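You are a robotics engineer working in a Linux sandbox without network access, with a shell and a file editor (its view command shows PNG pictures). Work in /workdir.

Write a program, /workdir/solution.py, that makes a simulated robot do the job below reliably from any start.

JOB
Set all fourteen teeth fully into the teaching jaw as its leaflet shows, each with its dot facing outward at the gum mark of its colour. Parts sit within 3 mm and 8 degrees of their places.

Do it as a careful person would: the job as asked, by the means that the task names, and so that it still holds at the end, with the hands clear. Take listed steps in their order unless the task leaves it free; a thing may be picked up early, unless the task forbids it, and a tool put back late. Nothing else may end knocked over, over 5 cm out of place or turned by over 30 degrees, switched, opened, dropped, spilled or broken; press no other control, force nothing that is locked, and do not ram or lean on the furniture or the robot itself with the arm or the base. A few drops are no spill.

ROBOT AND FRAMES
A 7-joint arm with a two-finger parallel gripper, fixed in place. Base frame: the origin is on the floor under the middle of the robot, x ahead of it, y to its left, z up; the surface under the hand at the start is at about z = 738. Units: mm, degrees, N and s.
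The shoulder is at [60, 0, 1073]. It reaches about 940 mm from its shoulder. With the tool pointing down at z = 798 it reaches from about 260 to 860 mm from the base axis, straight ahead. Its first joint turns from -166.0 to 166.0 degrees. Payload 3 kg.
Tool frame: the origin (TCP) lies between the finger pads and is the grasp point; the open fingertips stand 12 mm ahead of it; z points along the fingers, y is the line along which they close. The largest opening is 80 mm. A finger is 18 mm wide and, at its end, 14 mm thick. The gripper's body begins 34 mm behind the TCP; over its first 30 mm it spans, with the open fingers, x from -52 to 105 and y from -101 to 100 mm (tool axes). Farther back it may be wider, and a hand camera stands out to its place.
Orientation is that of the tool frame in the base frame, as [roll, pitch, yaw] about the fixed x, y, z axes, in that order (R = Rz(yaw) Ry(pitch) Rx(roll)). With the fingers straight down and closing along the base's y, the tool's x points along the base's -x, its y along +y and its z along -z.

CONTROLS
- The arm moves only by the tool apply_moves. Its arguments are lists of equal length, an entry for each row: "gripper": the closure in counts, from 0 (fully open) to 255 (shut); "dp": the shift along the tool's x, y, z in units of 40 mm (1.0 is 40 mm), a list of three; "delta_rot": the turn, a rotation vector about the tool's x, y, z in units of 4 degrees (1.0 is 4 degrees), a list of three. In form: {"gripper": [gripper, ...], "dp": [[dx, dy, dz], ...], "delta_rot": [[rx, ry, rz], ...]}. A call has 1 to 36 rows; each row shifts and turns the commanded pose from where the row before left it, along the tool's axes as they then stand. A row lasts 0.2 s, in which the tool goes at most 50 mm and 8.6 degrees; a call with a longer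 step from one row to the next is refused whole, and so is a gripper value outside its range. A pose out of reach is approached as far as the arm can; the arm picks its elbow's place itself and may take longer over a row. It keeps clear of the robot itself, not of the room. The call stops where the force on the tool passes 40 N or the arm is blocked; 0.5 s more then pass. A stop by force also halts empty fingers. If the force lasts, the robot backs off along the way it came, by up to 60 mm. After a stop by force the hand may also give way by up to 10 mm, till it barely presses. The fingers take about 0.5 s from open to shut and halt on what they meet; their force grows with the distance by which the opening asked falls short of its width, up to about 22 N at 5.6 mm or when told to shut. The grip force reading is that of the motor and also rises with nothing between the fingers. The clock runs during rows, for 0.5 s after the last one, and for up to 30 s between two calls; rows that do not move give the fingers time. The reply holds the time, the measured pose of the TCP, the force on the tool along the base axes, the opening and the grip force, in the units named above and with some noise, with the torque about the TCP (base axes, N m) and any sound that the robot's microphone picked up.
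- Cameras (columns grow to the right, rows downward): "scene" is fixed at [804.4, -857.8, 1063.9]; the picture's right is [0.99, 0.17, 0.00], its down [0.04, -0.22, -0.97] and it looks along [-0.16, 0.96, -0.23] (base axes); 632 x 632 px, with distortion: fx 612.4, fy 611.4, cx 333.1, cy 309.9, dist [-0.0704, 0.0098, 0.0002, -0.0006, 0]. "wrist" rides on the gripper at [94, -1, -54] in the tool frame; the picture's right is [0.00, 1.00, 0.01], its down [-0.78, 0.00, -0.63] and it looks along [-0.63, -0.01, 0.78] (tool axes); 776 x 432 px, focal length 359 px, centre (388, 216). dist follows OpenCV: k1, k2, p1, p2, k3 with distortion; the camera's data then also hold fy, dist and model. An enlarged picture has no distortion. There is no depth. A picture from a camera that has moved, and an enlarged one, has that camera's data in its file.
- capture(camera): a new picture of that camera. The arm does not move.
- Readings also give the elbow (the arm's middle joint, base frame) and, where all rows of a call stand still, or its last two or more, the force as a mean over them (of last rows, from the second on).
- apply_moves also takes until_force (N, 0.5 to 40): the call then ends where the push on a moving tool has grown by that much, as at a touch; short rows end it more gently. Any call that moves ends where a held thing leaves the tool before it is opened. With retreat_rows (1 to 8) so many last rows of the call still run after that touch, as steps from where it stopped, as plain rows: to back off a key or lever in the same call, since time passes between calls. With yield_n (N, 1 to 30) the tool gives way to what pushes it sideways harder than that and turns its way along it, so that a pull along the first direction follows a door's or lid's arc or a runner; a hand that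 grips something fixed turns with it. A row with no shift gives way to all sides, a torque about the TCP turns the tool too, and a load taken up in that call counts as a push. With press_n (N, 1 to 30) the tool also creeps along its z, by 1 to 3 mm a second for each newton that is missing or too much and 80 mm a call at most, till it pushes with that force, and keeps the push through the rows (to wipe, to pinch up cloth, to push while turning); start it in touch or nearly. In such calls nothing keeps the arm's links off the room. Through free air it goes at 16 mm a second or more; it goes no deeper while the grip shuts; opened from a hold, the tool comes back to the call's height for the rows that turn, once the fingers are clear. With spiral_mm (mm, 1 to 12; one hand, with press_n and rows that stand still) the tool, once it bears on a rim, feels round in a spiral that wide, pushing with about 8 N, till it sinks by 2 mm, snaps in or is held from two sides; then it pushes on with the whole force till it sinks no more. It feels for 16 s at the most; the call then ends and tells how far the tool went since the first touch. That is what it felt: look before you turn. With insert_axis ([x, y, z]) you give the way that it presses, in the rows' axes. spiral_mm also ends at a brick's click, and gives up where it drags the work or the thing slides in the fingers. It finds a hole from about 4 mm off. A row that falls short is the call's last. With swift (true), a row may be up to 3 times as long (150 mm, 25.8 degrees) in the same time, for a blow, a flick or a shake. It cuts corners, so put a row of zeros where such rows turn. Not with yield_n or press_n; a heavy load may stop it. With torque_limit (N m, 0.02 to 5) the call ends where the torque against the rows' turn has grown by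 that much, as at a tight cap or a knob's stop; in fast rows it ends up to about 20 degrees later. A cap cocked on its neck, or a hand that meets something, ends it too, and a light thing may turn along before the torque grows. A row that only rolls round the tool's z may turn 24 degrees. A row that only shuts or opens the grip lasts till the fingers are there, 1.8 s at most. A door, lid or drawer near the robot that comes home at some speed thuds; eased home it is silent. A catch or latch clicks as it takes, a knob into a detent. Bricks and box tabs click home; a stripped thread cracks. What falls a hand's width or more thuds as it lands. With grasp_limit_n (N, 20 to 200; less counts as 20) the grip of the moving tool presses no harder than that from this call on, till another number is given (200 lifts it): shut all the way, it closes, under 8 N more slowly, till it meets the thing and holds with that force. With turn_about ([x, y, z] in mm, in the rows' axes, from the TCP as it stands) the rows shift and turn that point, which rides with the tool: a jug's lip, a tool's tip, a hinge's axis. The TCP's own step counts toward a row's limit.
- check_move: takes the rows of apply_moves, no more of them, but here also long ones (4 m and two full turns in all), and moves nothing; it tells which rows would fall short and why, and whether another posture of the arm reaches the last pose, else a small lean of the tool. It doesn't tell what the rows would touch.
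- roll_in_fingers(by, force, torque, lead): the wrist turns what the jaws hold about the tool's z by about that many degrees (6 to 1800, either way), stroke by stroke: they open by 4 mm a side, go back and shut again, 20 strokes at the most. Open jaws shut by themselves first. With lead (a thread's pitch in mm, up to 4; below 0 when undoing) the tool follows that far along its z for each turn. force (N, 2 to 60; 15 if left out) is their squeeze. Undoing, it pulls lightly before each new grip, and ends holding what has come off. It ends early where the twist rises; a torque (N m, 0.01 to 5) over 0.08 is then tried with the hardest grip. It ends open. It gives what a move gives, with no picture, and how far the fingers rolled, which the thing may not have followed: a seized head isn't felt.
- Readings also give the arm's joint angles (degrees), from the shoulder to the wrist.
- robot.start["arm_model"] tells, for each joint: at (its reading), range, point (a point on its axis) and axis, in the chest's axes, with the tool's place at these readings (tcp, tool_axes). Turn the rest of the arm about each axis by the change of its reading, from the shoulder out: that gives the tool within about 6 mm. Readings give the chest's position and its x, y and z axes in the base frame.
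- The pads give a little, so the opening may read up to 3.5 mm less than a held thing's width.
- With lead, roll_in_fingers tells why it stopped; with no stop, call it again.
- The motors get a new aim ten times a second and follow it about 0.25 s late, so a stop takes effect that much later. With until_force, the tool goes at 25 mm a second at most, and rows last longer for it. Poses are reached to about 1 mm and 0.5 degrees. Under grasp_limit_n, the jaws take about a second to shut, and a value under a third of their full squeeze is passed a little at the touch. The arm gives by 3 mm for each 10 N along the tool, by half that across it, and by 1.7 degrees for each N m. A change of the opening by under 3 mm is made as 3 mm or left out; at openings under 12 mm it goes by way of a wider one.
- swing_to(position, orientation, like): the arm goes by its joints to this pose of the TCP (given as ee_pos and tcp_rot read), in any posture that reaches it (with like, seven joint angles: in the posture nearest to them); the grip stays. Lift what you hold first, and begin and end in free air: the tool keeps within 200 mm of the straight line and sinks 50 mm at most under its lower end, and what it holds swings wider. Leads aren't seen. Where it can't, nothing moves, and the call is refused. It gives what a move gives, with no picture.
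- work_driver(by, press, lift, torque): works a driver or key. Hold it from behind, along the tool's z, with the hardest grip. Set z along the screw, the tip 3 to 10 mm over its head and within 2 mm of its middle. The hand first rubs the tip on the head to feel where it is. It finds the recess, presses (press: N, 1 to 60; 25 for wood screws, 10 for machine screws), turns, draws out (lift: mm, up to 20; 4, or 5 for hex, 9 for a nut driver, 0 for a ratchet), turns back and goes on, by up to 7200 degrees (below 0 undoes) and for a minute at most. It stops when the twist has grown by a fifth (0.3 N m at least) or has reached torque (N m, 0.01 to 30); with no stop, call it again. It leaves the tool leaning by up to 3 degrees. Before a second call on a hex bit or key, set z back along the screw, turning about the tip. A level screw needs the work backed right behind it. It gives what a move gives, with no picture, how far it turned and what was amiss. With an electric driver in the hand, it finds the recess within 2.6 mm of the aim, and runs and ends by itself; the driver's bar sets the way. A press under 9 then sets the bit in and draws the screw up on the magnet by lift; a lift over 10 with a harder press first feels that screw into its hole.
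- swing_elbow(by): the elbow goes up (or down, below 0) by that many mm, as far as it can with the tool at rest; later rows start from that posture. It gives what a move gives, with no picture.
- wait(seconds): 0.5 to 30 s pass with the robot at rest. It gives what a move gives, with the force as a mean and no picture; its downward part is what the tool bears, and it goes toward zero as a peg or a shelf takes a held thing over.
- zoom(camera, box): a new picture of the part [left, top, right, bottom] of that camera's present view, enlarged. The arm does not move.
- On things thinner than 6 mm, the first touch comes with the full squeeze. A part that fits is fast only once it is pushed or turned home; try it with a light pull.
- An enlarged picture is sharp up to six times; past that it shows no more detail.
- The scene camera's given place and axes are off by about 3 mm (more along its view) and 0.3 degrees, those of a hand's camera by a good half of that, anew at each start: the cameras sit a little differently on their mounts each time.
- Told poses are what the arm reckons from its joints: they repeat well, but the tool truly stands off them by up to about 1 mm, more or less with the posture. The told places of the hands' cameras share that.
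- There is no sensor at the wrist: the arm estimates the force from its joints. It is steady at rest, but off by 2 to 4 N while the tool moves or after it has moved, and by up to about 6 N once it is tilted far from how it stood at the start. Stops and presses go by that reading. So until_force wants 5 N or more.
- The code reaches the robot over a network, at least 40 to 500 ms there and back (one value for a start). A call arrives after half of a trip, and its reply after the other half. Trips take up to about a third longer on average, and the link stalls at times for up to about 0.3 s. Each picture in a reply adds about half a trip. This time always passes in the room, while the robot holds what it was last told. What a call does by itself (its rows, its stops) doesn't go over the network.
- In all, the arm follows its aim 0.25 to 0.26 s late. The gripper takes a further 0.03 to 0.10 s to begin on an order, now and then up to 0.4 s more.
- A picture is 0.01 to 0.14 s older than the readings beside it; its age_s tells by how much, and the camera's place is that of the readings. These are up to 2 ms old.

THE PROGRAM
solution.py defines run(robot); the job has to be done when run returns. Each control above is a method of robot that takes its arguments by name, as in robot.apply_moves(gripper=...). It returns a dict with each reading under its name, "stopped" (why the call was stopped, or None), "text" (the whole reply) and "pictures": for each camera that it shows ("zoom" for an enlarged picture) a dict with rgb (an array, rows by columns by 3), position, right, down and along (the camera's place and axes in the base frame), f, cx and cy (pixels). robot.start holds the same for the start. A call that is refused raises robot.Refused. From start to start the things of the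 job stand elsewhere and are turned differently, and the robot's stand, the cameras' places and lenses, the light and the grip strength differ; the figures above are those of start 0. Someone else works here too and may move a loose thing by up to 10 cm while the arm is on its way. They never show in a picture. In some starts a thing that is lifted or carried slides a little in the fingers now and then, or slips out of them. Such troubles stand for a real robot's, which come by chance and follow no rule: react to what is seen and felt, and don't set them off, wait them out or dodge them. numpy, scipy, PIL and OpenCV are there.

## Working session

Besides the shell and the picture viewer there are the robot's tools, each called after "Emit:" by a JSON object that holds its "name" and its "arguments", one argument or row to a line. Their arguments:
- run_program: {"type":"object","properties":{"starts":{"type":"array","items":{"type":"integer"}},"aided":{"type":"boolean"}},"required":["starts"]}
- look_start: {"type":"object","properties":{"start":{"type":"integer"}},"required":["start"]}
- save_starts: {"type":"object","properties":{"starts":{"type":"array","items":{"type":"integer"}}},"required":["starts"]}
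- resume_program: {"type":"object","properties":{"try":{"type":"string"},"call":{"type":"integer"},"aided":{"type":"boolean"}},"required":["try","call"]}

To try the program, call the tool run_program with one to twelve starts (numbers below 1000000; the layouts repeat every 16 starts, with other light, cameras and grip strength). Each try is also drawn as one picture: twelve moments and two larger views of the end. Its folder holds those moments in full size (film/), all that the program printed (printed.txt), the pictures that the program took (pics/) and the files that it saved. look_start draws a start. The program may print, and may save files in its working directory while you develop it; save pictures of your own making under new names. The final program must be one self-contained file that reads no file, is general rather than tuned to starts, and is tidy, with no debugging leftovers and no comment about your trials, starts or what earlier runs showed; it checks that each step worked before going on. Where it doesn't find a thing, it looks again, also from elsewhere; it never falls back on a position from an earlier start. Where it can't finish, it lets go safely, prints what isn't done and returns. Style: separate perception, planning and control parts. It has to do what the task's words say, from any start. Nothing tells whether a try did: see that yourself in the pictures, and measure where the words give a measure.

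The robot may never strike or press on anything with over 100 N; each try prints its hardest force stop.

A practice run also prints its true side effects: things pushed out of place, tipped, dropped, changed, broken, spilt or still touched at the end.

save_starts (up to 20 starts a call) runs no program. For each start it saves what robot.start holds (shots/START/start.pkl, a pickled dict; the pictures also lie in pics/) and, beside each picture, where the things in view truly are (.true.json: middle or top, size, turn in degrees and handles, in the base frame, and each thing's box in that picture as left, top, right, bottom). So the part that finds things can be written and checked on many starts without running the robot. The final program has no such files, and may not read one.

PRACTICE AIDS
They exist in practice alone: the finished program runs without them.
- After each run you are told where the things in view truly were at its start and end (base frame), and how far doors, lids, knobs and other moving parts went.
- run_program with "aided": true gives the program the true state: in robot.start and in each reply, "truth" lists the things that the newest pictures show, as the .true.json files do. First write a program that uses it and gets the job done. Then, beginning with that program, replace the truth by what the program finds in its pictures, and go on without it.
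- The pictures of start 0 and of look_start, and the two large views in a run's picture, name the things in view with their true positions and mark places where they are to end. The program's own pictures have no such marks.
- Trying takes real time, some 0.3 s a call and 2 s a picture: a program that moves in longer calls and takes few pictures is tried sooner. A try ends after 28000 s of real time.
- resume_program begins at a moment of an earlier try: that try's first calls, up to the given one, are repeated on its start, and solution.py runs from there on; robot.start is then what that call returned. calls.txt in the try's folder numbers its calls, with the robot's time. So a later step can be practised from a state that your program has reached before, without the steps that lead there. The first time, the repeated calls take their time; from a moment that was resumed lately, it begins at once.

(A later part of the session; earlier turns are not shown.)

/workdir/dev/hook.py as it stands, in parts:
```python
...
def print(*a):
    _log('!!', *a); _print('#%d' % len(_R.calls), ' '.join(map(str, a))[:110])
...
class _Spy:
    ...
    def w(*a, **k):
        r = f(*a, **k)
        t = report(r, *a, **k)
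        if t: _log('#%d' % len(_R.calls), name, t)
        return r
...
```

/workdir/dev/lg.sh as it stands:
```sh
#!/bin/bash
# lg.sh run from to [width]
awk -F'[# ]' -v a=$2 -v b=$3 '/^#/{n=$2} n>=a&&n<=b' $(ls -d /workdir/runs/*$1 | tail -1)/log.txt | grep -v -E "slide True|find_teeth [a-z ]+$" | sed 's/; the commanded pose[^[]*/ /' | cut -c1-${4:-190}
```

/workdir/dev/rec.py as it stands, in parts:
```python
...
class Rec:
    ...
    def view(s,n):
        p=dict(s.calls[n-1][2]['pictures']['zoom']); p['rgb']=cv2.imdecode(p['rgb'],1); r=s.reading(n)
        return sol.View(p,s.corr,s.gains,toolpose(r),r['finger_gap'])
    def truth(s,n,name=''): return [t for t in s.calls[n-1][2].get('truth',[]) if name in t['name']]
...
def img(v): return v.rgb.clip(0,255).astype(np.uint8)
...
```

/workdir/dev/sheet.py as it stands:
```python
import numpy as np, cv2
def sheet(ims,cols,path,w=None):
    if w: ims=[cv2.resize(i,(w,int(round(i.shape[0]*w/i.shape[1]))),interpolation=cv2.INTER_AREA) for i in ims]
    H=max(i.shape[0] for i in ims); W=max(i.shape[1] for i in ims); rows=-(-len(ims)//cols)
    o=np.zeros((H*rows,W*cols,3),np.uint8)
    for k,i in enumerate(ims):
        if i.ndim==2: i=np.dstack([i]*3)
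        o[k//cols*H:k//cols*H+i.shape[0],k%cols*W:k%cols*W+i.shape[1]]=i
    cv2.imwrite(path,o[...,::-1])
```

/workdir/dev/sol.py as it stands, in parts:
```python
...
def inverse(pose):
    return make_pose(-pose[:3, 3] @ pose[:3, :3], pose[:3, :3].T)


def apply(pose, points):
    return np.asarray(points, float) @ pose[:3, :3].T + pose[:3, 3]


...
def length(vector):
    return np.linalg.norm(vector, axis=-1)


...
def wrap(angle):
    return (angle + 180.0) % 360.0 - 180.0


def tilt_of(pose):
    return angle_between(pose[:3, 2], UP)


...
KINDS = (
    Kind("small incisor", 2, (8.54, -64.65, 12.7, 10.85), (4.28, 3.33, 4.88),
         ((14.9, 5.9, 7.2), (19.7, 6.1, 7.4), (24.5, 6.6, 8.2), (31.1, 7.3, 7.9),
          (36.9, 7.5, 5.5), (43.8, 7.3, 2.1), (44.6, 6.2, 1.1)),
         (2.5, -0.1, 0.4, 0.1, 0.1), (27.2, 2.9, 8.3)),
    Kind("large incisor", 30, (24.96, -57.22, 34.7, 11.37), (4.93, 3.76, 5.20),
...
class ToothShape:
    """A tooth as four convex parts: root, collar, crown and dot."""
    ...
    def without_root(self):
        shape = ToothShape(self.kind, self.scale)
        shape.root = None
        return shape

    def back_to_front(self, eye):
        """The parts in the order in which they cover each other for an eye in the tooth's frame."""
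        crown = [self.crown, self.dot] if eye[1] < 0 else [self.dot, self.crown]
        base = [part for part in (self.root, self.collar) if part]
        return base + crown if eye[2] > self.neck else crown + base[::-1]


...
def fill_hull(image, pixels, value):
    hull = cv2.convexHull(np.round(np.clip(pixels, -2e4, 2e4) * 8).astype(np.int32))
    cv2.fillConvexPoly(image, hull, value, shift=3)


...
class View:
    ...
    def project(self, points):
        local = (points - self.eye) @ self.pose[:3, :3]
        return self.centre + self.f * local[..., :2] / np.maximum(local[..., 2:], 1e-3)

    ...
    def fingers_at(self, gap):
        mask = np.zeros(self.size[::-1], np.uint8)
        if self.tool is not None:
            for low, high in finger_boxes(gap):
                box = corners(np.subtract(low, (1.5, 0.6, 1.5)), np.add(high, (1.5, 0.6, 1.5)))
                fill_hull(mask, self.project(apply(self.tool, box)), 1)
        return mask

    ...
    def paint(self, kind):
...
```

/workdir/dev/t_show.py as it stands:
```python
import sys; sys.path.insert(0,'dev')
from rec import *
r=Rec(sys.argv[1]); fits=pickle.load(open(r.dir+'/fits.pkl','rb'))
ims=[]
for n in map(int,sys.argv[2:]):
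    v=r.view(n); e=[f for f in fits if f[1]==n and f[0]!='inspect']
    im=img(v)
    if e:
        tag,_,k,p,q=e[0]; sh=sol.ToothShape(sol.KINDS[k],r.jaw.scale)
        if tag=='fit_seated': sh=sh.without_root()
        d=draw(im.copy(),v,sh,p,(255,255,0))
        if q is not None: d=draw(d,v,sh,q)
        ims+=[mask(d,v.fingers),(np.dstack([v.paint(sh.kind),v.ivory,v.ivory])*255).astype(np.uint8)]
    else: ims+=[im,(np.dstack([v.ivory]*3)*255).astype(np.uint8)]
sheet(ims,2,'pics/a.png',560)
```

View /workdir/pics/a.png

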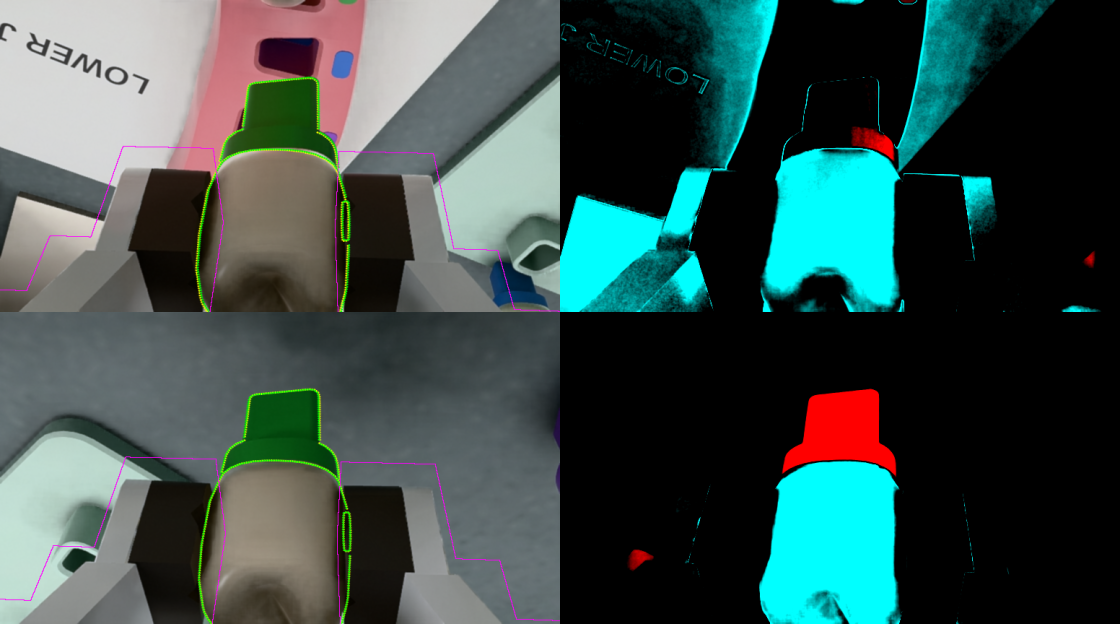

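```bash
cd /workdir && export OMP_NUM_THREADS=1 && cat > dev/t_hue.py <<'E'
import sys; sys.path.insert(0,'dev')
from rec import *
from sol import *
from collections import defaultdict
S=defaultdict(list)
for name in sys.argv[1:]:
    r=Rec(name); fits=pickle.load(open(r.dir+'/fits.pkl','rb'))
    for tag,n,k,p,q in fits[:200]:
        sh=ToothShape(KINDS[k],r.jaw.scale)
        if tag=='inspect': ns=[x for x in r.pics if x<=n][-q:]; q=None
        else: ns=[n]
        pose=p if q is None else q
        for n in ns:
            t=[t for t in r.truth(n,sh.kind.name) if length(apply(pose,sh.middle)-t['centre'])<2.5]
            if not t: continue
            v=r.view(n); lab=np.zeros(v.size[::-1],np.uint8)
            s2=sh if tag=='fit_held' or tilt_of(pose)>30 else sh.without_root()
            for part in s2.back_to_front(apply(inverse(pose),v.eye)): fill_hull(lab,v.project(apply(pose,part.points)),part.label)
            for L in (1,2):
                m=(cv2.erode(np.uint8(lab==L),np.ones((7,7)))>0)&(v.fingers_at(v.gap+4)==0)
                if m.sum()<60: continue
                h,s,val=[a[m] for a in v.hsv]
                S[k,L,tag].append((np.median(wrap(h-(KINDS[k].hue or 0 if L==1 else 30))),np.median(s),np.median(val),(v.paint(sh.kind) if L==1 else v.ivory)[m].mean(),np.median(s*val),name,n))
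pickle.dump(dict(S),open('dev/hue.pkl','wb'))
for key in sorted(S):
    a=np.array([x[:5] for x in S[key]]); w=min(S[key],key=lambda x:x[3])
    if key[1]==1 or a[:,3].min()<0.7: print(KINDS[key[0]].name,key[1:],len(a),'h %.0f %.0f %.0f'%tuple(np.percentile(a[:,0],[0,50,100])),'s %.2f %.2f %.2f'%tuple(np.percentile(a[:,1],[0,50,100])),'v %.0f %.0f %.0f'%tuple(np.percentile(a[:,2],[0,50,100])),'m %.2f %.2f'%tuple(np.percentile(a[:,3],[0,50])),w[5:])
E
python dev/t_hue.py 010_start2 010_start7 010_start10 010_start13 010_start15
```

```text
small incisor (1, 'fit_held') 12 h -4 2 9 s 0.76 0.83 0.92 v 84 137 148 m 0.93 0.99 ('010_start13', 72)
small incisor (1, 'fit_seated') 10 h -6 3 49 s 0.13 0.88 0.93 v 101 124 154 m 0.05 0.97 ('010_start7', 126)
small incisor (1, 'inspect') 24 h -6 1 7 s 0.77 0.86 0.94 v 60 89 129 m 0.95 1.00 ('010_start10', 63)
small incisor (1, 'still_there') 12 h -5 1 6 s 0.76 0.84 0.91 v 67 87 103 m 0.97 1.00 ('010_start13', 89)
large incisor (1, 'fit_held') 13 h -7 -3 1 s 0.82 0.87 0.93 v 94 136 182 m 0.95 0.99 ('010_start10', 146)
large incisor (1, 'fit_seated') 9 h -11 -6 22 s 0.14 0.87 0.91 v 102 143 150 m 0.01 0.95 ('010_start15', 168)
large incisor (1, 'inspect') 32 h -9 -1 3 s 0.77 0.88 0.95 v 67 117 195 m 0.71 1.00 ('010_start10', 134)
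large incisor (1, 'still_there') 15 h -14 -0 2 s 0.55 0.88 0.94 v 81 112 220 m 0.26 1.00 ('010_start10', 161)
large incisor (2, 'fit_held') 14 h 3 11 18 s 0.12 0.16 0.20 v 81 142 180 m 0.68 0.90 ('010_start2', 190)
large incisor (2, 'still_there') 15 h 8 17 26 s 0.11 0.12 0.15 v 98 125 232 m 0.68 0.99 ('010_start2', 204)
canine (1, 'fit_held') 10 h -8 -4 -1 s 0.85 0.89 0.94 v 105 160 187 m 0.96 0.99 ('010_start10', 235)
canine (1, 'fit_seated') 9 h -14 -11 -1 s 0.12 0.87 0.94 v 92 130 149 m 0.04 0.24 ('010_start10', 242)
canine (1, 'inspect') 19 h -6 -1 3 s 0.85 0.88 0.93 v 88 110 146 m 1.00 1.00 ('010_start13', 154)
canine (1, 'still_there') 10 h -6 -2 1 s 0.80 0.89 0.94 v 87 115 146 m 0.95 0.98 ('010_start13', 181)
small premolar (1, 'fit_held') 29 h -33 -14 1 s 0.55 0.75 0.85 v 53 77 114 m 0.01 0.84 ('010_start10', 554)
small premolar (1, 'fit_seated') 8 h -102 -91 -34 s 0.12 0.16 0.69 v 54 114 148 m 0.00 0.00 ('010_start7', 262)
small premolar (1, 'inspect') 38 h -11 -6 9 s 0.73 0.85 0.87 v 50 66 91 m 0.92 1.00 ('010_start7', 245)
small premolar (1, 'still_there') 19 h -11 -8 12 s 0.63 0.85 0.86 v 44 69 90 m 0.51 0.96 ('010_start2', 383)
small premolar (2, 'fit_held') 29 h 5 9 19 s 0.13 0.18 0.23 v 76 118 187 m 0.64 0.88 ('010_start13', 233)
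large premolar (1, 'fit_held') 15 h -172 4 13 s 0.40 0.75 0.90 v 45 94 186 m 0.00 0.98 ('010_start10', 738)
large premolar (1, 'fit_seated') 9 h -176 20 36 s 0.13 0.68 0.72 v 52 88 143 m 0.00 0.00 ('010_start2', 443)
large premolar (1, 'inspect') 26 h -4 -0 3 s 0.67 0.87 0.92 v 68 91 153 m 0.95 1.00 ('010_start15', 356)
large premolar (1, 'still_there') 11 h -5 -1 3 s 0.63 0.87 0.91 v 58 91 180 m 0.96 0.97 ('010_start2', 406)
large premolar (2, 'fit_held') 15 h 5 9 17 s 0.11 0.18 0.27 v 81 117 235 m 0.58 0.93 ('010_start13', 279)
large molar (1, 'fit_held') 17 h 2 5 14 s 0.63 0.72 0.80 v 58 70 107 m 0.91 0.98 ('010_start13', 453)
large molar (1, 'fit_seated') 8 h 23 80 131 s 0.13 0.47 0.83 v 56 99 156 m 0.00 0.01 ('010_start7', 385)
large molar (1, 'inspect') 42 h -3 1 4 s 0.58 0.73 0.80 v 51 81 115 m 0.57 0.93 ('010_start13', 340)
large molar (1, 'still_there') 20 h -2 3 7 s 0.46 0.75 0.83 v 52 72 118 m 0.29 0.95 ('010_start13', 379)
small molar (1, 'fit_held') 7 h -6 10 27 s 0.19 0.33 0.47 v 14 21 27 m 0.74 0.89 ('010_start10', 845)
small molar (1, 'fit_seated') 7 h 36 40 46 s 0.13 0.14 0.18 v 107 125 151 m 0.00 0.00 ('010_start2', 559)
small molar (1, 'inspect') 34 h -169 142 175 s 0.08 0.43 0.59 v 7 12 23 m 0.83 1.00 ('010_start15', 470)
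small molar (1, 'still_there') 8 h -171 -154 142 s 0.11 0.46 0.55 v 8 15 175 m 0.00 0.92 ('010_start7', 443)
small molar (2, 'fit_held') 9 h 6 10 18 s 0.12 0.18 0.22 v 91 109 202 m 0.62 0.76 ('010_start2', 552)
```

```bash
cd /workdir && export OMP_NUM_THREADS=1 && dev/lg.sh 010_start13 305 460 210 | grep -v find_teeth | head -70
```

```text
#310 fit_seated s1.05 c0.59 d+0.0 foot[0.0 0.2 -0.0] mid[-0.0 -0.1 -0.0] rot[0.8 -0.0 -0.1] [517.8 454.9 775.3] t1 y-124 ERR[-0.2 -1.1 0.3] t0 y-0
#316 locate n2 s1.61 c0.82 d+1.0 lead 0.31 [645.0 266.3 758.5] t0 y38 ERR[0.0 -0.7 0.5] t0 y-1
#318 _plan large molar h31 phi90 pitch-6 w29.8 open+14 -> 1 tilt0 toolpitch-6
#320 still_there False [1.0 -0.3] s-0.60 c-0.65 d+0.0 [645.0 266.3 758.5] t0 y38 ERR[67.0 37.3 6.5] t84 y+36
!! large molar: the tooth has been moved
#343 locate n2 s1.29 c0.58 d+1.0 lead 0.32 [578.2 228.3 752.0] t83 y2 ERR[0.2 -0.7 -0.0] t84 y-0
#345 _plan large molar h24 phi3 pitch+0 w31.9 open+17 -> [354 417] tilt85 toolpitch+2
#347 still_there True [0.0 -0.0] s1.52 c0.80 d+1.0 [578.2 228.2 752.0] t83 y2 ERR[0.2 -0.8 0.0] t84 y-0
#352 apply_moves {} stopped: stopped in row 6: the held thing left the tool [535.0 267.5 833.6] F [-0.4 -2.9 -1.3] gap 0.0 {'stopped in row 6': 'the held thing left the tool; the commanded pose is now the measu
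!! large molar: the arm stopped in row 6: the held thing left the tool 
#375 locate n2 s1.42 c0.68 d+1.0 lead 0.35 [615.2 102.9 751.4] t83 y26 ERR[0.2 -0.1 -0.6] t84 y-0
#377 _plan large molar h32 phi4 pitch-25 w32.0 open+14 -> [337 428] tilt0 toolpitch+58
#379 still_there False [2.6 -3.3] s0.67 c0.18 d+0.0 [615.4 103.0 751.4] t83 y25 ERR[0.4 -0.0 -0.6] t84 y-1
!! large molar: the tooth has been moved
#402 locate n2 s1.35 c0.61 d+1.0 lead 0.32 [615.2 103.2 751.3] t83 y25 ERR[0.2 0.2 -0.7] t84 y-1
#404 _plan large molar h32 phi4 pitch-25 w32.0 open+14 -> [337 428] tilt0 toolpitch+58
#406 still_there True [0.2 -0.2] s1.21 c0.76 d+0.0 [615.4 103.1 751.7] t82 y25 ERR[0.4 0.1 -0.3] t84 y-1
#410 check would fall short: row 18 (row 18: joint 5 at its end (1 is at the shoulder); short by 17.0 mm and 0.0 degrees; no clear posture reaches the last pose from here; it does with the tool turned by [3.0, 
!! large molar: there is no free way
#411 check would fall short: row 18 (row 18: joint 5 at its end (1 is at the shoulder); short by 17.0 mm and 0.0 degrees; no clear posture reaches the last pose from here; it does with the tool turned by [3.0, 
#414 apply_moves {} stopped: stopped in row 29: the held thing left the tool [475.7 267.7 809.3] F [-2.0 -2.7 0.2] gap 0.0 {'stopped in row 29': 'the held thing left the tool; the commanded pose is now the meas
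!! large molar: the arm stopped in row 29: the held thing left the tool 
#437 locate n2 s1.51 c0.78 d+0.9 lead 0.36 [550.2 193.4 758.2] t176 y-29 ERR[0.2 0.4 0.2] t176 y-2
#438 swing_elbow {'by': 200} stopped: None [591.3 144.0 849.7] F [0.1 -1.8 -0.3] gap 79.9 {'out of reach, approached as far as the arm can': 'row 1'}
#440 _plan large molar h12 phi0 pitch-40 w28.3 open+19 -> [318 420] tilt85 toolpitch+51
#442 still_there True [-0.8 0.6] s0.89 c0.53 d+0.0 [550.0 193.4 758.1] t176 y-29 ERR[0.0 0.4 0.1] t176 y-2
#446 check would fall short: row 5, 6, 7, 8, 9, 10, 11, 12, 13, 14, 15, 16 (row 5: joint 6 at its end (1 is at the shoulder); short by 8.0 mm and 2.0 degrees; another posture of the arm reaches the last pose)
!! large molar: there is no free way
#447 check would fall short: row 5, 6, 7, 8, 9, 10, 11, 12, 13, 14, 15, 16 (row 5: joint 6 at its end (1 is at the shoulder); short by 8.0 mm and 2.0 degrees; another posture of the arm reaches the last pose)
#448 check would fall short: row 6, 7, 8, 9, 10, 11, 12, 13, 14, 15, 16 (row 6: joint 6 at its end (1 is at the shoulder); short by 17.0 mm and 4.0 degrees; another posture of the arm reaches the last pose)
#449 check would fall short: row 6, 7, 8, 9, 10, 11, 12, 13, 14, 15, 16, 17, 18 (row 6: joint 1, 6 at its end (1 is at the shoulder); short by 17.0 mm and 12.0 degrees; another posture of the arm reaches the la
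#453 fit_held s1.39 c0.78 d+0.0 foot[-0.5 -0.2 -0.4] mid[-0.4 0.3 -0.5] rot[-1.6 0.2 0.3] gap 25.6 [301.5 460.0 773.1] t85 y-170 ERR[0.5 0.0 0.1] t85 y+1
```

```bash
cd /workdir && export OMP_NUM_THREADS=1 && dev/lg.sh 010_start10 625 765 210 | grep -v find_teeth | head -70
```

```text
#626 still_there True [0.1 -0.1] s1.70 c0.86 d+0.0 [391.1 278.7 771.1] t0 y-99 ERR[0.1 -0.3 -0.9] t0 y+1
#632 fit_held s0.44 c0.21 d+0.0 foot[0.1 -0.0 0.1] mid[0.1 -0.0 0.1] rot[-0.0 0.0 0.0] gap 23.7 [535.3 208.2 849.8] t0 y-114 ERR[0.3 0.2 -1.2] t0 y-0
#633 jaw_in [0.03 -0.03 0.00]
#639 fit_seated s1.37 c0.75 d+0.0 foot[0.0 0.1 -0.2] mid[0.0 -0.1 -0.2] rot[0.3 -0.0 -0.3] [534.9 207.8 790.5] t0 y-115 ERR[-0.1 -0.2 -0.5] t0 y-1
#645 locate n2 s1.80 c0.89 d+1.0 lead 0.42 [516.3 416.7 777.1] t0 y65 ERR[0.3 -0.3 -0.9] t0 y-0
#647 _plan large premolar h28 phi90 pitch+0 w27.6 open+14 -> 1 tilt0 toolpitch-0
#649 still_there True [-0.2 -0.2] s1.63 c0.86 d+0.0 [516.1 416.6 776.9] t0 y65 ERR[0.1 -0.4 -1.1] t0 y-0
#655 fit_held s1.52 c0.84 d+0.0 foot[0.1 -0.3 0.0] mid[0.1 -0.2 0.0] rot[0.1 -0.0 0.0] gap 25.5 [630.7 119.6 848.9] t0 y16 ERR[-0.3 -0.4 -0.1] t0 y-1
#656 jaw_in None
#662 fit_held s1.50 c0.84 d+0.0 foot[-0.1 -0.2 -0.1] mid[-0.1 -0.2 -0.1] rot[-0.1 -0.0 0.0] gap 25.5 [629.8 119.5 849.1] t0 y16 ERR[-0.2 -0.5 -0.9] t0 y+0
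#663 jaw_in None
#669 fit_held s1.49 c0.85 d+0.0 foot[-0.1 0.1 -0.1] mid[-0.1 -0.0 -0.1] rot[-0.4 -0.0 0.0] gap 25.5 [630.4 120.3 849.0] t0 y17 ERR[0.4 -0.7 -1.0] t0 y-0
#670 jaw_in None
!! large premolar: the tooth does not go in
#677 fit_held s1.43 c0.66 d+0.0 foot[0.1 0.3 0.1] mid[0.1 0.3 0.1] rot[0.1 -0.1 0.0] gap 25.5 [389.9 278.2 789.5] t0 y40 ERR[-0.1 -0.8 -0.5] t0 y+0
#702 locate n2 s1.78 c0.88 d+1.0 lead 0.42 [391.7 278.7 770.4] t0 y40 ERR[-0.3 -0.3 -0.6] t0 y+0
#704 _plan large premolar h28 phi90 pitch+0 w27.6 open+14 -> 1 tilt0 toolpitch+0
#706 still_there True [-0.1 0.1] s1.67 c0.88 d+0.0 [391.6 278.7 770.3] t0 y41 ERR[-0.4 -0.3 -0.7] t0 y+1
#712 fit_held s1.56 c0.86 d+0.0 foot[0.0 0.1 0.0] mid[0.1 0.0 0.0] rot[-0.1 -0.1 -0.0] gap 25.9 [630.5 120.4 848.9] t0 y16 ERR[-0.5 -0.6 -1.1] t1 y+0
#713 jaw_in [-0.07 0.15 -0.00]
#719 fit_seated s1.04 c0.52 d+0.0 foot[-0.0 -0.2 0.5] mid[0.0 0.1 0.5] rot[-0.6 0.1 0.2] [630.3 119.7 790.5] t1 y16 ERR[0.3 -0.3 -0.5] t0 y+0
#725 locate n2 s1.70 c0.89 d+0.0 lead 0.24 [626.4 -29.8 757.0] t83 y143 ERR[0.4 0.2 0.0] t84 y-9
#727 _plan large premolar h28 phi77 pitch-25 w27.6 open+14 -> [297 388] tilt0 toolpitch+58
#729 still_there True [-0.1 0.0] s1.24 c0.64 d+0.0 [626.3 -29.8 756.9] t83 y144 ERR[0.3 0.2 -0.1] t84 y-8
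#733 check would fall short: row 12, 13, 14, 15, 16, 17, 18 (row 12: the arm would meet the robot's body; short by 33.0 mm and 6.0 degrees; another posture of the arm reaches the last pose)
!! large premolar: there is no free way
#734 check would fall short: row 12, 13, 14, 15, 16, 17, 18 (row 12: the arm would meet the robot's body; short by 33.0 mm and 6.0 degrees; another posture of the arm reaches the last pose)
#738 fit_held s1.55 c0.89 d+0.0 foot[-0.0 0.1 0.0] mid[-0.0 0.3 0.0] rot[0.5 -0.0 0.2] gap 25.5 [391.3 277.8 789.7] t0 y61 ERR[0.3 -0.2 -0.3] t1 y-4
#763 locate n2 s1.86 c0.90 d+1.0 lead 0.41 [390.9 279.0 770.7] t0 y65 ERR[-0.1 -0.0 -0.3] t0 y+1
#765 _plan large premolar h28 phi90 pitch-12 w27.6 open+14 -> -1 tilt0 toolpitch-12
```

```bash
cd /workdir && export OMP_NUM_THREADS=1 && python - <<'E'
import sys; sys.path.insert(0,'dev')
from rec import *
r=Rec('010_start13')
for n in list(range(348,354))+list(range(407,416)):
    c=r.calls[n-1]
    if c[0]=='apply_moves': print(n,len(c[1]['dp']),c[2]['clock'],c[2]['ee_pos'],c[2]['finger_gap'],c[2]['finger_force'],c[2]['wrist_force'],c[2]['joint angles'])
ims=[img(r.view(379)),img(r.view(406))]
r=Rec('010_start10'); ims+=[img(r.view(656)),img(r.view(713))]
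r=Rec('010_start7'); ims+=[img(r.view(443))]
r=Rec('010_start10'); ims+=[img(r.view(161))]
sheet(ims,2,'pics/a.png',600)
E
```

```text
348 4 618.0 [579.0, 231.8, 796.1] 49.0 0.0 [-1.0, -2.0, 0.0] [21.5, 30.1, 2.3, 122.4, -2.7, 27.6, -80.0]
349 5 620.8 [578.2, 232.5, 755.8] 49.0 0.0 [-1.4, -1.6, -1.1] [21.7, 35.6, 2.2, 120.9, -3.3, 23.5, -79.4]
350 4 622.5 [577.5, 232.4, 756.1] 30.4 31.9 [-0.1, -0.5, 1.6] [21.3, 35.5, 2.6, 121.1, -3.1, 23.3, -79.8]
352 20 624.6 [535.0, 267.5, 833.6] 0.0 22.3 [-0.4, -2.9, -1.3] [23.4, 22.4, 5.7, 128.3, -5.0, 29.4, -79.0]
353 4 626.4 [534.9, 267.6, 833.2] 6.0 0.0 [-1.0, -2.5, -1.5] [23.3, 22.5, 5.8, 128.2, -4.9, 29.4, -79.2]
407 4 717.9 [610.0, 114.3, 795.0] 46.0 0.0 [-0.6, -1.8, 0.2] [83.5, 65.6, -62.6, 121.7, 56.5, 36.5, 53.2]
408 4 720.6 [609.8, 115.2, 755.9] 46.0 0.1 [0.0, -0.8, 0.4] [80.4, 68.3, -57.9, 119.1, 58.2, 34.1, 53.8]
409 4 722.5 [609.8, 115.2, 755.9] 29.9 31.6 [0.1, -0.8, 0.6] [80.4, 68.3, -58.0, 119.1, 58.2, 34.1, 53.8]
414 36 730.0 [475.7, 267.7, 809.3] 0.0 20.6 [-2.0, -2.7, 0.2] [111.0, 52.2, -58.3, 142.4, 26.7, 9.2, -16.2]
415 4 731.6 [475.7, 267.9, 809.2] 6.0 0.1 [-2.2, -2.9, 0.3] [110.9, 52.2, -58.3, 142.4, 26.7, 9.2, -16.2]
```

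View /workdir/pics/a.png

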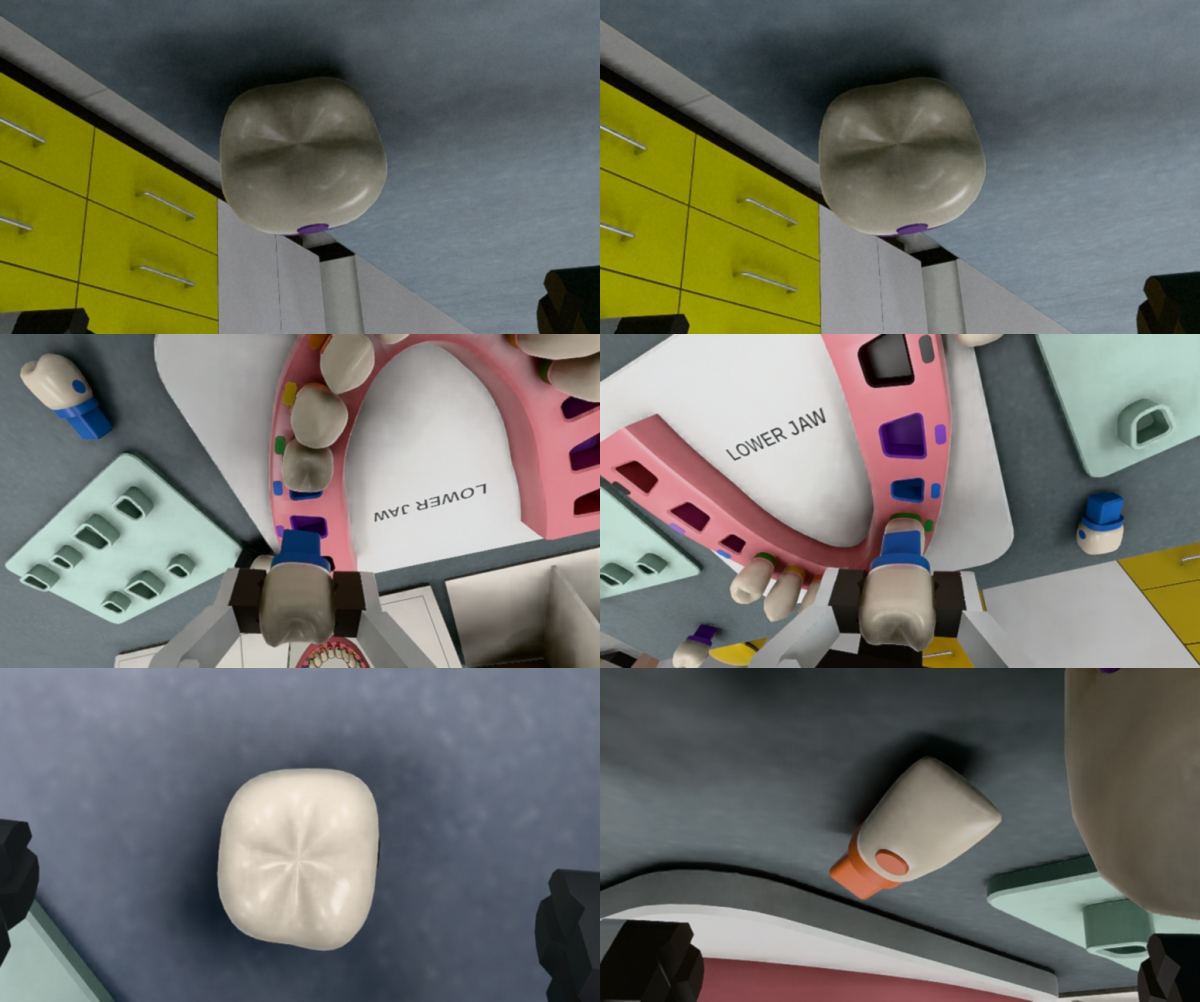

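```bash
cd /workdir && export OMP_NUM_THREADS=1 && for a in "010_start2 200 222" "010_start15 198 212" "010_start15 330 337" "010_start15 486 494" "010_start10 852 860"; do echo "== $a"; dev/lg.sh $a 170 | grep -v find_teeth; done; python - <<'E'
import sys; sys.path.insert(0,'dev')
from rec import *
for name in ['010_start2','010_start7','010_start10','010_start13','010_start15','009_start4']:
    r=Rec(name); last={}
    for n in r.pics[:220]:
        for t in r.truth(n):
            if 'tooth' in t['name'] and 'rack' not in t['name']: continue
            c=np.array(t['centre']); L=last.setdefault(t['name'],[])
            if all(np.linalg.norm(c-o)>1.5 for o,_ in L): L.append((c,n))
    print(name,{k:[(o.round().tolist(),n) for o,n in v] for k,v in last.items() if len(v)>1})
E
```

```text
== 010_start2 200 222
#200 locate n2 s1.67 c0.90 d+0.0 lead 0.42 [663.9 363.6 754.1] t87 y-73 ERR[-0.1 0.6 -0.9] t88 y-1
#202 _plan large incisor h28 phi37 pitch-30 w18.6 open+36 -> [663 363] tilt0 toolpitch+56
#203 apply_moves {} stopped: None [657.8 362.1 790.9] F [1.1 -1.5 0.3] gap 79.9 {'stops so far': '1, the hardest at 67 N'}
#204 still_there True [0.2 0.0] s1.22 c0.53 d+0.0 [664.0 363.6 754.4] t87 y-73 ERR[0.0 0.6 -0.6] t88 y-1
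#205 apply_moves {} stopped: None [657.8 362.0 790.9] F [1.1 -1.4 0.3] gap 54.7 {'stops so far': '1, the hardest at 67 N'}
#206 apply_moves {'until_force': 12} stopped: None [657.8 362.4 763.3] F [1.1 -0.7 1.5] gap 54.7 {'stops so far': '1, the hardest at 67 N'}
#207 apply_moves {} stopped: None [657.9 362.4 763.3] F [1.4 -0.7 1.2] gap 15.5 {'stops so far': '1, the hardest at 67 N'}
#209 apply_moves {} stopped: None [664.9 354.6 795.3] F [-2.0 -2.8 0.6] gap 15.5 {'stops so far': '1, the hardest at 67 N'}
#210 fit_held s1.13 c0.78 d+0.0 foot[0.0 -0.0 0.0] mid[0.0 -0.2 0.1] rot[-0.4 -0.1 -0.1] gap 15.5 [662.2 362.7 788.1] t0 y160 ERR[-0.8 1.7 -0.9] t7 y-15
#211 apply_moves {'until_force': 12} stopped: None [665.2 354.4 785.7] F [-0.4 -2.5 0.3] gap 15.5 {'stops so far': '1, the hardest at 67 N'}
#212 apply_moves {'until_force': 8} stopped: None [666.6 355.3 776.7] F [-2.1 -2.9 2.4] gap 15.5 {'stops so far': '1, the hardest at 67 N'}
#213 apply_moves {} stopped: None [666.4 355.1 776.4] F [-1.9 -2.6 0.6] gap 54.4 {'stops so far': '1, the hardest at 67 N'}
#214 apply_moves {} stopped: None [666.6 355.1 824.3] F [-0.9 -3.1 -1.2] gap 54.4 {'stops so far': '1, the hardest at 67 N'}
#216 apply_moves {} stopped: None [684.8 445.0 860.2] F [0.7 -1.6 -0.9] gap 79.9 {'stops so far': '1, the hardest at 67 N'}
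#219 apply_moves {} stopped: None [721.7 398.1 859.7] F [0.6 0.6 -0.4] gap 79.9 {'stops so far': '1, the hardest at 67 N'}
#220 apply_moves {} stopped: None [723.1 397.5 860.5] F [0.5 -0.1 -1.1] gap 79.9 {'stops so far': '1, the hardest at 67 N'}
#221 locate nothing
!! large incisor: the tooth is not where it was
== 010_start15 198 212
#198 locate n2 s1.81 c0.88 d+0.9 lead 0.40 [395.9 503.6 761.2] t0 y39 ERR[0.9 -1.4 -0.8] t0 y+1
#200 _plan canine h31 phi90 pitch+24 w23.0 open+14 -> -1 tilt0 toolpitch+24
#202 still_there True [-0.1 -0.0] s1.63 c0.85 d+0.0 [395.8 503.6 761.2] t0 y39 ERR[0.8 -1.4 -0.8] t0 y+1
#206 check would fall short: row 3, 4, 5, 6, 7, 8 (row 3: joint 3, 7 at its end (1 is at the shoulder); short by 13.0 mm and 1.0 degrees; another posture of the arm reach
!! canine: there is no free way
#207 check would fall short: row 15 (row 15: the arm would meet the robot's body; short by 20.0 mm and 5.0 degrees; another posture of the arm reaches the last pose)
#211 fit_held s1.39 c0.76 d+0.0 foot[0.1 0.5 0.1] mid[0.0 0.4 0.1] rot[-0.2 0.0 -0.0] gap 21.1 [334.1 253.2 781.3] t0 y-100 ERR[0.1 -0.8 0.3] t0 y+1
== 010_start15 330 337
#332 locate n2 s1.53 c0.90 d+0.0 lead 0.37 [466.4 330.1 752.2] t57 y62 ERR[0.4 -0.9 -0.8] t58 y-3
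#334 _plan large premolar h23 phi12 pitch-5 w23.3 open+19 -> [333 254] tilt0 toolpitch+51
#336 still_there False [-1.7 1.2] s0.59 c-0.04 d+0.0 [466.3 330.1 752.3] t57 y62 ERR[0.3 -0.9 -0.7] t58 y-3
!! large premolar: the tooth has been moved
== 010_start15 486 494
#487 fit_seated s1.53 c0.83 d+0.0 foot[0.0 -0.1 0.2] mid[-0.0 0.0 0.2] rot[-0.4 -0.0 0.1] [651.8 213.7 774.5] t0 y39 ERR[-0.2 -0.3 -0.5] t0 y+0
#493 locate n2 s0.65 c0.53 d+0.0 lead 0.02 [727.2 281.0 754.7] t42 y155 ERR[75.2 67.0 -20.3] t0 y+116
!! small molar: the tooth is not where it was
== 010_start10 852 860
#852 fit_seated s1.51 c0.79 d+0.0 foot[-0.0 -0.2 0.1] mid[0.0 0.1 0.1] rot[-0.7 0.0 0.1] [693.3 147.6 788.3] t1 y31 ERR[-0.7 -0.4 -0.7] t0 y-0
#859 locate nothing
!! small molar: the tooth is not where it was
010_start2 {'tooth rack': [([25.0, 535.0, 755.0], 2), ([579.0, 490.0, 755.0], 5)]}
010_start7 {'tooth rack': [([330.0, 484.0, 740.0], 2), ([773.0, 138.0, 740.0], 5)]}
010_start10 {'tooth rack': [([440.0, 419.0, 757.0], 2), ([784.0, -25.0, 757.0], 5)]}
010_start13 {'tooth rack': [([732.0, 184.0, 746.0], 2), ([344.0, 570.0, 746.0], 9)]}
010_start15 {'tooth rack': [([349.0, 384.0, 744.0], 2), ([716.0, 32.0, 744.0], 5)]}
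009_start4 {'tooth rack': [([329.0, 506.0, 757.0], 2), ([734.0, 109.0, 757.0], 5)]}
```

```bash
cd /workdir && for r in 009_start4 010_start2 010_start7 010_start10 010_start13 010_start15 010_start0; do grep fit_held runs/$r/log.txt | python -c "
import sys,re
import numpy as np
L=sys.stdin.read().splitlines(); print('$r',len(L))
for l in L:
    m=re.search(r' t(\d+) y\S+ ERR\[(.*?)\] t(\d+) y(\S+)',l)
    if not m: print(l[:170]); continue
    e=np.array(m[2].split(),float)
    if np.abs(e).max()>1.5 or abs(int(m[1])-int(m[3]))>1 or abs(float(m[4]))>2: print(l[:170])
"; done
```

```text
009_start4 15
#114 fit_held s1.68 c0.85 d+0.0 foot[0.1 0.2 0.2] mid[0.1 -0.0 0.2] rot[-0.6 0.0 0.0] gap 17.0 [478.0 260.4 850.2] t1 y-45 ERR[0.0 -0.6 0.2] t0 y+4
#199 fit_held s1.72 c0.89 d+0.0 foot[0.1 -0.1 0.1] mid[0.0 0.2 0.1] rot[0.6 0.0 -0.0] gap 22.1 [463.1 298.5 852.0] t1 y-82 ERR[-0.9 -0.5 -1.0] t1 y+3
#372 fit_held s1.26 c0.71 d+0.0 foot[-2.1 0.0 3.6] mid[-3.6 0.5 3.7] rot[1.4 3.8 0.9] gap 29.2 [486.8 414.1 843.1] t4 y-117 ERR[0.8 4.1 -4.9] t2 y-1
010_start2 20
#210 fit_held s1.13 c0.78 d+0.0 foot[0.0 -0.0 0.0] mid[0.0 -0.2 0.1] rot[-0.4 -0.1 -0.1] gap 15.5 [662.2 362.7 788.1] t0 y160 ERR[-0.8 1.7 -0.9] t7 y-15
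#252 fit_held s1.69 c0.85 d+0.0 foot[1.8 -0.6 0.6] mid[2.2 -0.0 -0.4] rot[3.4 2.4 2.7] gap 14.8 [660.9 363.7 775.5] t83 y-135
#273 fit_held s1.06 c0.54 d+0.0 foot[-0.1 -0.1 -0.0] mid[-0.1 -0.1 -0.1] rot[-0.2 0.1 0.1] gap 16.2 [663.1 363.2 788.2] t0 y100
#294 fit_held s1.41 c0.74 d+0.0 foot[-0.4 -0.1 -0.3] mid[-0.3 -0.0 -0.3] rot[0.1 -0.2 0.0] gap 17.3 [313.7 408.8 843.0] t0 y29
#318 fit_held s1.53 c0.84 d+0.0 foot[-0.3 0.1 -0.2] mid[-0.2 0.0 -0.2] rot[-0.1 -0.1 -0.0] gap 20.9 [330.0 422.1 844.9] t0 y44
#365 fit_held s1.46 c0.80 d+0.0 foot[-0.2 0.2 -0.1] mid[-0.1 0.2 -0.1] rot[0.0 -0.2 0.0] gap 21.6 [344.3 439.8 840.6] t0 y55
#413 fit_held s1.54 c0.83 d+0.0 foot[-0.2 0.7 -0.1] mid[-0.2 0.6 -0.1] rot[-0.2 -0.2 -0.0] gap 23.8 [357.4 459.6 841.4] t1 y63
#459 fit_held s1.32 c0.76 d+0.0 foot[0.1 -0.1 0.1] mid[0.1 -0.0 0.1] rot[0.2 -0.1 -0.1] gap 29.2 [369.2 486.0 840.8] t0 y70
#483 fit_held s1.49 c0.86 d+0.0 foot[0.5 0.3 0.6] mid[0.5 0.2 0.6] rot[-0.1 -0.2 0.1] gap 30.2 [590.5 371.0 783.1] t0 y60
#527 fit_held s1.17 c0.64 d+0.0 foot[-0.2 0.4 0.0] mid[-0.1 0.1 0.0] rot[-0.8 -0.3 0.1] gap 27.7 [379.5 519.5 839.3] t1 y77
#552 fit_held s0.74 c0.28 d+0.0 foot[-0.5 0.3 -0.5] mid[-0.6 0.4 -0.5] rot[0.3 0.0 -0.0] gap 27.7 [220.7 538.3 840.4] t0 y-90 ERR[-0.3 0.3 -1.6] t0 y+0
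010_start7 19
010_start10 40
#97 fit_held s1.51 c0.83 d+0.0 foot[0.2 -0.1 0.1] mid[0.2 -0.2 0.1] rot[-0.3 -0.0 -0.0] gap 17.0 [540.6 125.8 850.3] t0 y-40 ERR[-0.4 0.8 -0.7] t0 y+3
#146 fit_held s1.82 c0.85 d+1.0 foot[3.3 -0.1 2.7] mid[3.9 -0.0 1.6] rot[1.0 2.8 0.7] gap 11.1 [395.1 271.7 775.7] t83 y56 ERR[0.1 -0.3 1.7] t84 y-1
#738 fit_held s1.55 c0.89 d+0.0 foot[-0.0 0.1 0.0] mid[-0.0 0.3 0.0] rot[0.5 -0.0 0.2] gap 25.5 [391.3 277.8 789.7] t0 y61 ERR[0.3 -0.2 -0.3] t1 y-4
010_start13 19
010_start15 18
#74 fit_held s1.25 c0.67 d+0.0 foot[-0.2 0.3 -0.2] mid[-0.2 0.3 -0.2] rot[-0.1 0.0 0.0] gap 16.4 [512.5 171.3 834.0] t0 y-31 ERR[1.5 -1.7 1.0] t3 y-3
#83 fit_held s1.33 c0.68 d+0.0 foot[-0.1 -0.1 -0.1] mid[-0.1 0.1 -0.1] rot[0.6 0.0 -0.0] gap 16.4 [512.1 171.1 834.3] t1 y-31 ERR[2.1 -1.9 1.3] t3 y-3
#137 fit_held s1.43 c0.81 d+0.0 foot[0.2 0.2 0.4] mid[0.3 0.0 0.4] rot[-0.5 -0.0 -0.0] gap 17.6 [491.4 202.2 834.8] t1 y-78 ERR[0.4 -0.8 -0.2] t0 y+4
#370 fit_held s1.50 c0.87 d+0.0 foot[-0.1 -0.0 -0.2] mid[-0.1 0.0 -0.3] rot[0.3 0.1 -0.0] gap 21.1 [333.0 253.8 776.1] t0 y100 ERR[1.0 -1.2 0.1] t3 y-2
#457 fit_held s1.17 c0.73 d+0.0 foot[0.1 0.0 0.2] mid[0.1 0.2 0.2] rot[0.4 0.0 -0.0] gap 29.6 [515.8 296.6 832.6] t0 y-121 ERR[-0.2 0.6 -0.4] t3 y+1
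010_start0 14
#75 fit_held s1.25 c0.57 d+0.0 foot[-0.4 0.1 -0.4] mid[-0.3 0.1 -0.4] rot[0.0 -0.1 -0.0] gap 15.2 [469.3 188.4 830.0] t0 y-121 ERR[-0.7 -0.6 0.0] t1 y+5
#143 fit_held s0.60 c0.17 d+0.0 foot[-1.2 -0.5 -0.6] mid[-1.4 0.4 -1.1] rot[0.4 1.4 2.1] gap 13.8 [348.2 241.3 763.9] t84 y-120 ERR[0.2 -2.7 0.9] t88 y+29
#148 fit_held s0.62 c0.19 d+0.0 foot[-0.2 -0.5 -1.7] mid[-0.3 0.4 -1.9] rot[-0.1 0.4 2.4] gap 13.8 [349.9 240.6 765.7] t85 y-126 ERR[0.9 -3.4 0.7] t88 y+24
#153 fit_held s0.65 c0.21 d+0.0 foot[-0.5 -0.5 -0.8] mid[-0.7 0.4 -1.2] rot[-0.1 1.0 2.7] gap 13.8 [349.4 240.9 764.9] t84 y-123 ERR[0.4 -3.1 -0.1] t88 y+27
#332 fit_held s1.13 c0.50 d+0.0 foot[0.0 0.1 0.2] mid[0.0 -0.0 0.2] rot[-0.4 -0.1 0.0] gap 15.2 [349.2 240.5 779.5] t0 y40 ERR[0.2 0.5 0.5] t0 y+3
#415 fit_held s1.17 c0.54 d+0.0 foot[0.1 0.2 0.2] mid[0.1 0.0 0.2] rot[-0.4 -0.1 0.0] gap 15.2 [349.4 240.8 779.8] t0 y40 ERR[0.4 -0.2 -0.2] t0 y+3
#500 fit_held s1.17 c0.54 d+0.0 foot[-0.0 -0.1 0.1] mid[0.0 0.1 0.1] rot[0.4 -0.1 -0.0] gap 15.2 [349.9 240.2 779.5] t0 y40 ERR[-0.1 0.2 0.5] t0 y-4
#809 fit_held s1.16 c0.55 d+0.0 foot[0.1 -0.3 0.2] mid[0.1 -0.1 0.2] rot[0.5 -0.1 -0.0] gap 15.2 [349.6 240.4 779.8] t1 y40 ERR[-0.4 0.4 -0.2] t0 y-6
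```

View /workdir/start0/pics/000_scene.png

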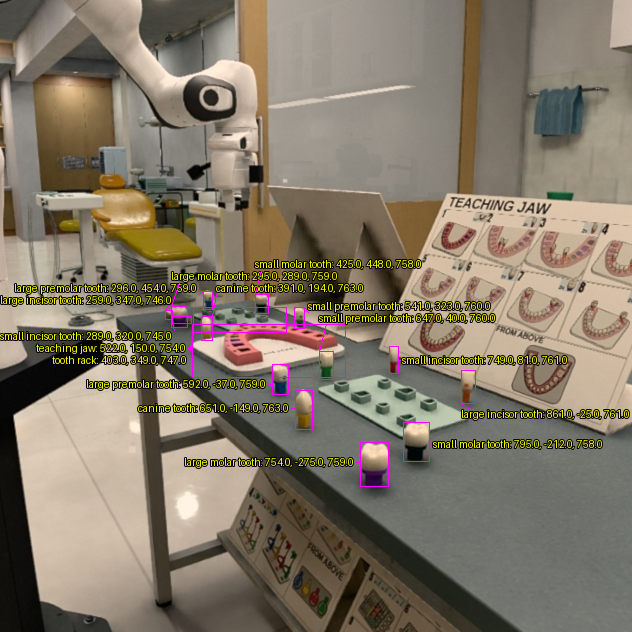

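```bash
cd /workdir && export OMP_NUM_THREADS=1 && awk -F'[# ]' '/^#/{n=$2} (n>=64&&n<=92)||(n>=447&&n<=466)||(n>=360&&n<=380)' runs/010_start15/log.txt | cut -c1-230; python dev/t_show.py 010_start15 74 83 457
```

```text
#64 swing_elbow {'by': 200} stopped: None [388.6 431.6 857.8] F [0.6 1.0 0.2] gap 80.0 {'out of reach, approached as far as the arm can': 'row 1'}
#66 _plan small incisor h28 phi90 pitch+0 w17.8 open+14 -> 1 tilt0 toolpitch-0
#68 still_there True [-0.1 -0.2] s1.61 c0.78 d+0.0 [432.8 383.8 765.3] t0 y-96 ERR[-0.2 -0.2 0.3] t0 y+1
#70 slide True err [0.1 0.5 -0.6] F [0.7 1.0 3.2]
#74 fit_held s1.25 c0.67 d+0.0 foot[-0.2 0.3 -0.2] mid[-0.2 0.3 -0.2] rot[-0.1 0.0 0.0] gap 16.4 [512.5 171.3 834.0] t0 y-31 ERR[1.5 -1.7 1.0] t3 y-3
#75 jaw_in [0.06 0.28 -0.00]
#77 slide True err [0.1 -0.2 -0.1] F [-0.5 0.0 1.3]
#78 apply_moves {'until_force': 12} stopped: stopped in row 8: the force on the tool changed by as much as was asked; the commanded pose now lies on the row's line, as far along as the tool got [512.7 171.2 795.6] F [2.6 1.2 0.2] 
#78 slide False err [1.0 -0.1 11.2] F [2.6 1.2 0.2]
#79 apply_moves {'press_n': 15, 'yield_n': 3} stopped: None [513.2 170.7 792.7] F [1.1 0.8 12.3] gap 16.4 {}
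#83 fit_held s1.33 c0.68 d+0.0 foot[-0.1 -0.1 -0.1] mid[-0.1 0.1 -0.1] rot[0.6 0.0 -0.0] gap 16.4 [512.1 171.1 834.3] t1 y-31 ERR[2.1 -1.9 1.3] t3 y-3
#84 jaw_in [-0.72 0.51 -0.01]
#86 slide True err [-0.9 -0.0 0.1] F [0.3 1.3 2.3]
#87 apply_moves {'until_force': 12} stopped: stopped in row 10: the force on the tool changed by as much as was asked; the commanded pose now lies on the row's line, as far along as the tool got [512.2 170.9 793.9] F [3.8 -0.1 0.7
#87 slide False err [1.1 -0.7 9.6] F [3.8 -0.1 0.7]
#88 apply_moves {'press_n': 15, 'yield_n': 3} stopped: None [512.7 170.4 787.4] F [3.0 -0.1 14.1] gap 16.4 {}
#91 fit_seated s1.42 c0.77 d+0.0 foot[-0.0 0.1 -0.0] mid[0.0 -0.1 -0.0] rot[0.3 0.0 1.0] [511.1 171.3 777.6] t0 y-30 ERR[0.1 -0.7 -0.4] t0 y-2
#361 _plan large premolar h29 phi1 pitch-10 w22.8 open+14 -> [333 254] tilt0 toolpitch+48
#364 still_there True [-0.2 0.1] s1.48 c0.77 d+0.0 [465.8 330.0 752.6] t57 y64 ERR[-0.2 -1.0 -0.4] t58 y-1
#366 slide True err [-0.2 0.4 0.7] F [1.7 1.2 3.4]
#370 fit_held s1.50 c0.87 d+0.0 foot[-0.1 -0.0 -0.2] mid[-0.1 0.0 -0.3] rot[0.3 0.1 -0.0] gap 21.1 [333.0 253.8 776.1] t0 y100 ERR[1.0 -1.2 0.1] t3 y-2
#371 slide True err [0.3 -0.2 0.7] F [1.7 0.7 1.5]
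#372 slide True err [0.3 0.0 0.8] F [-0.2 0.4 5.0]
#380 locate n2 s1.80 c0.87 d+1.0 lead 0.39 [333.3 255.8 757.4] t0 y102 ERR[0.3 -0.2 -0.6] t0 y-0
#447 locate n2 s1.65 c0.89 d+1.0 lead 0.33 [569.4 -7.7 756.5] t0 y-103 ERR[-0.6 0.3 -0.5] t0 y-1
#449 _plan large molar h28 phi90 pitch+0 w32.1 open+14 -> -1 tilt0 toolpitch-0
#451 still_there True [-0.1 -0.0] s1.48 c0.87 d+0.0 [569.3 -7.6 756.6] t0 y-103 ERR[-0.7 0.4 -0.4] t0 y-1
#453 slide True err [-0.4 0.1 0.0] F [0.1 1.6 2.0]
#457 fit_held s1.17 c0.73 d+0.0 foot[0.1 0.0 0.2] mid[0.1 0.2 0.2] rot[0.4 0.0 -0.0] gap 29.6 [515.8 296.6 832.6] t0 y-121 ERR[-0.2 0.6 -0.4] t3 y+1
#458 jaw_in [-0.45 -0.10 0.00]
#460 slide True err [-0.1 -0.3 0.8] F [1.8 1.3 1.8]
#461 slide True err [0.8 1.4 2.4] F [-0.9 1.1 9.5]
#464 fit_seated s1.39 c0.85 d+0.0 foot[-0.0 -0.0 -0.5] mid[0.0 0.0 -0.5] rot[-0.2 0.1 -0.4] [515.9 297.7 774.7] t0 y-121 ERR[-0.1 -0.3 -0.3] t0 y+1
```

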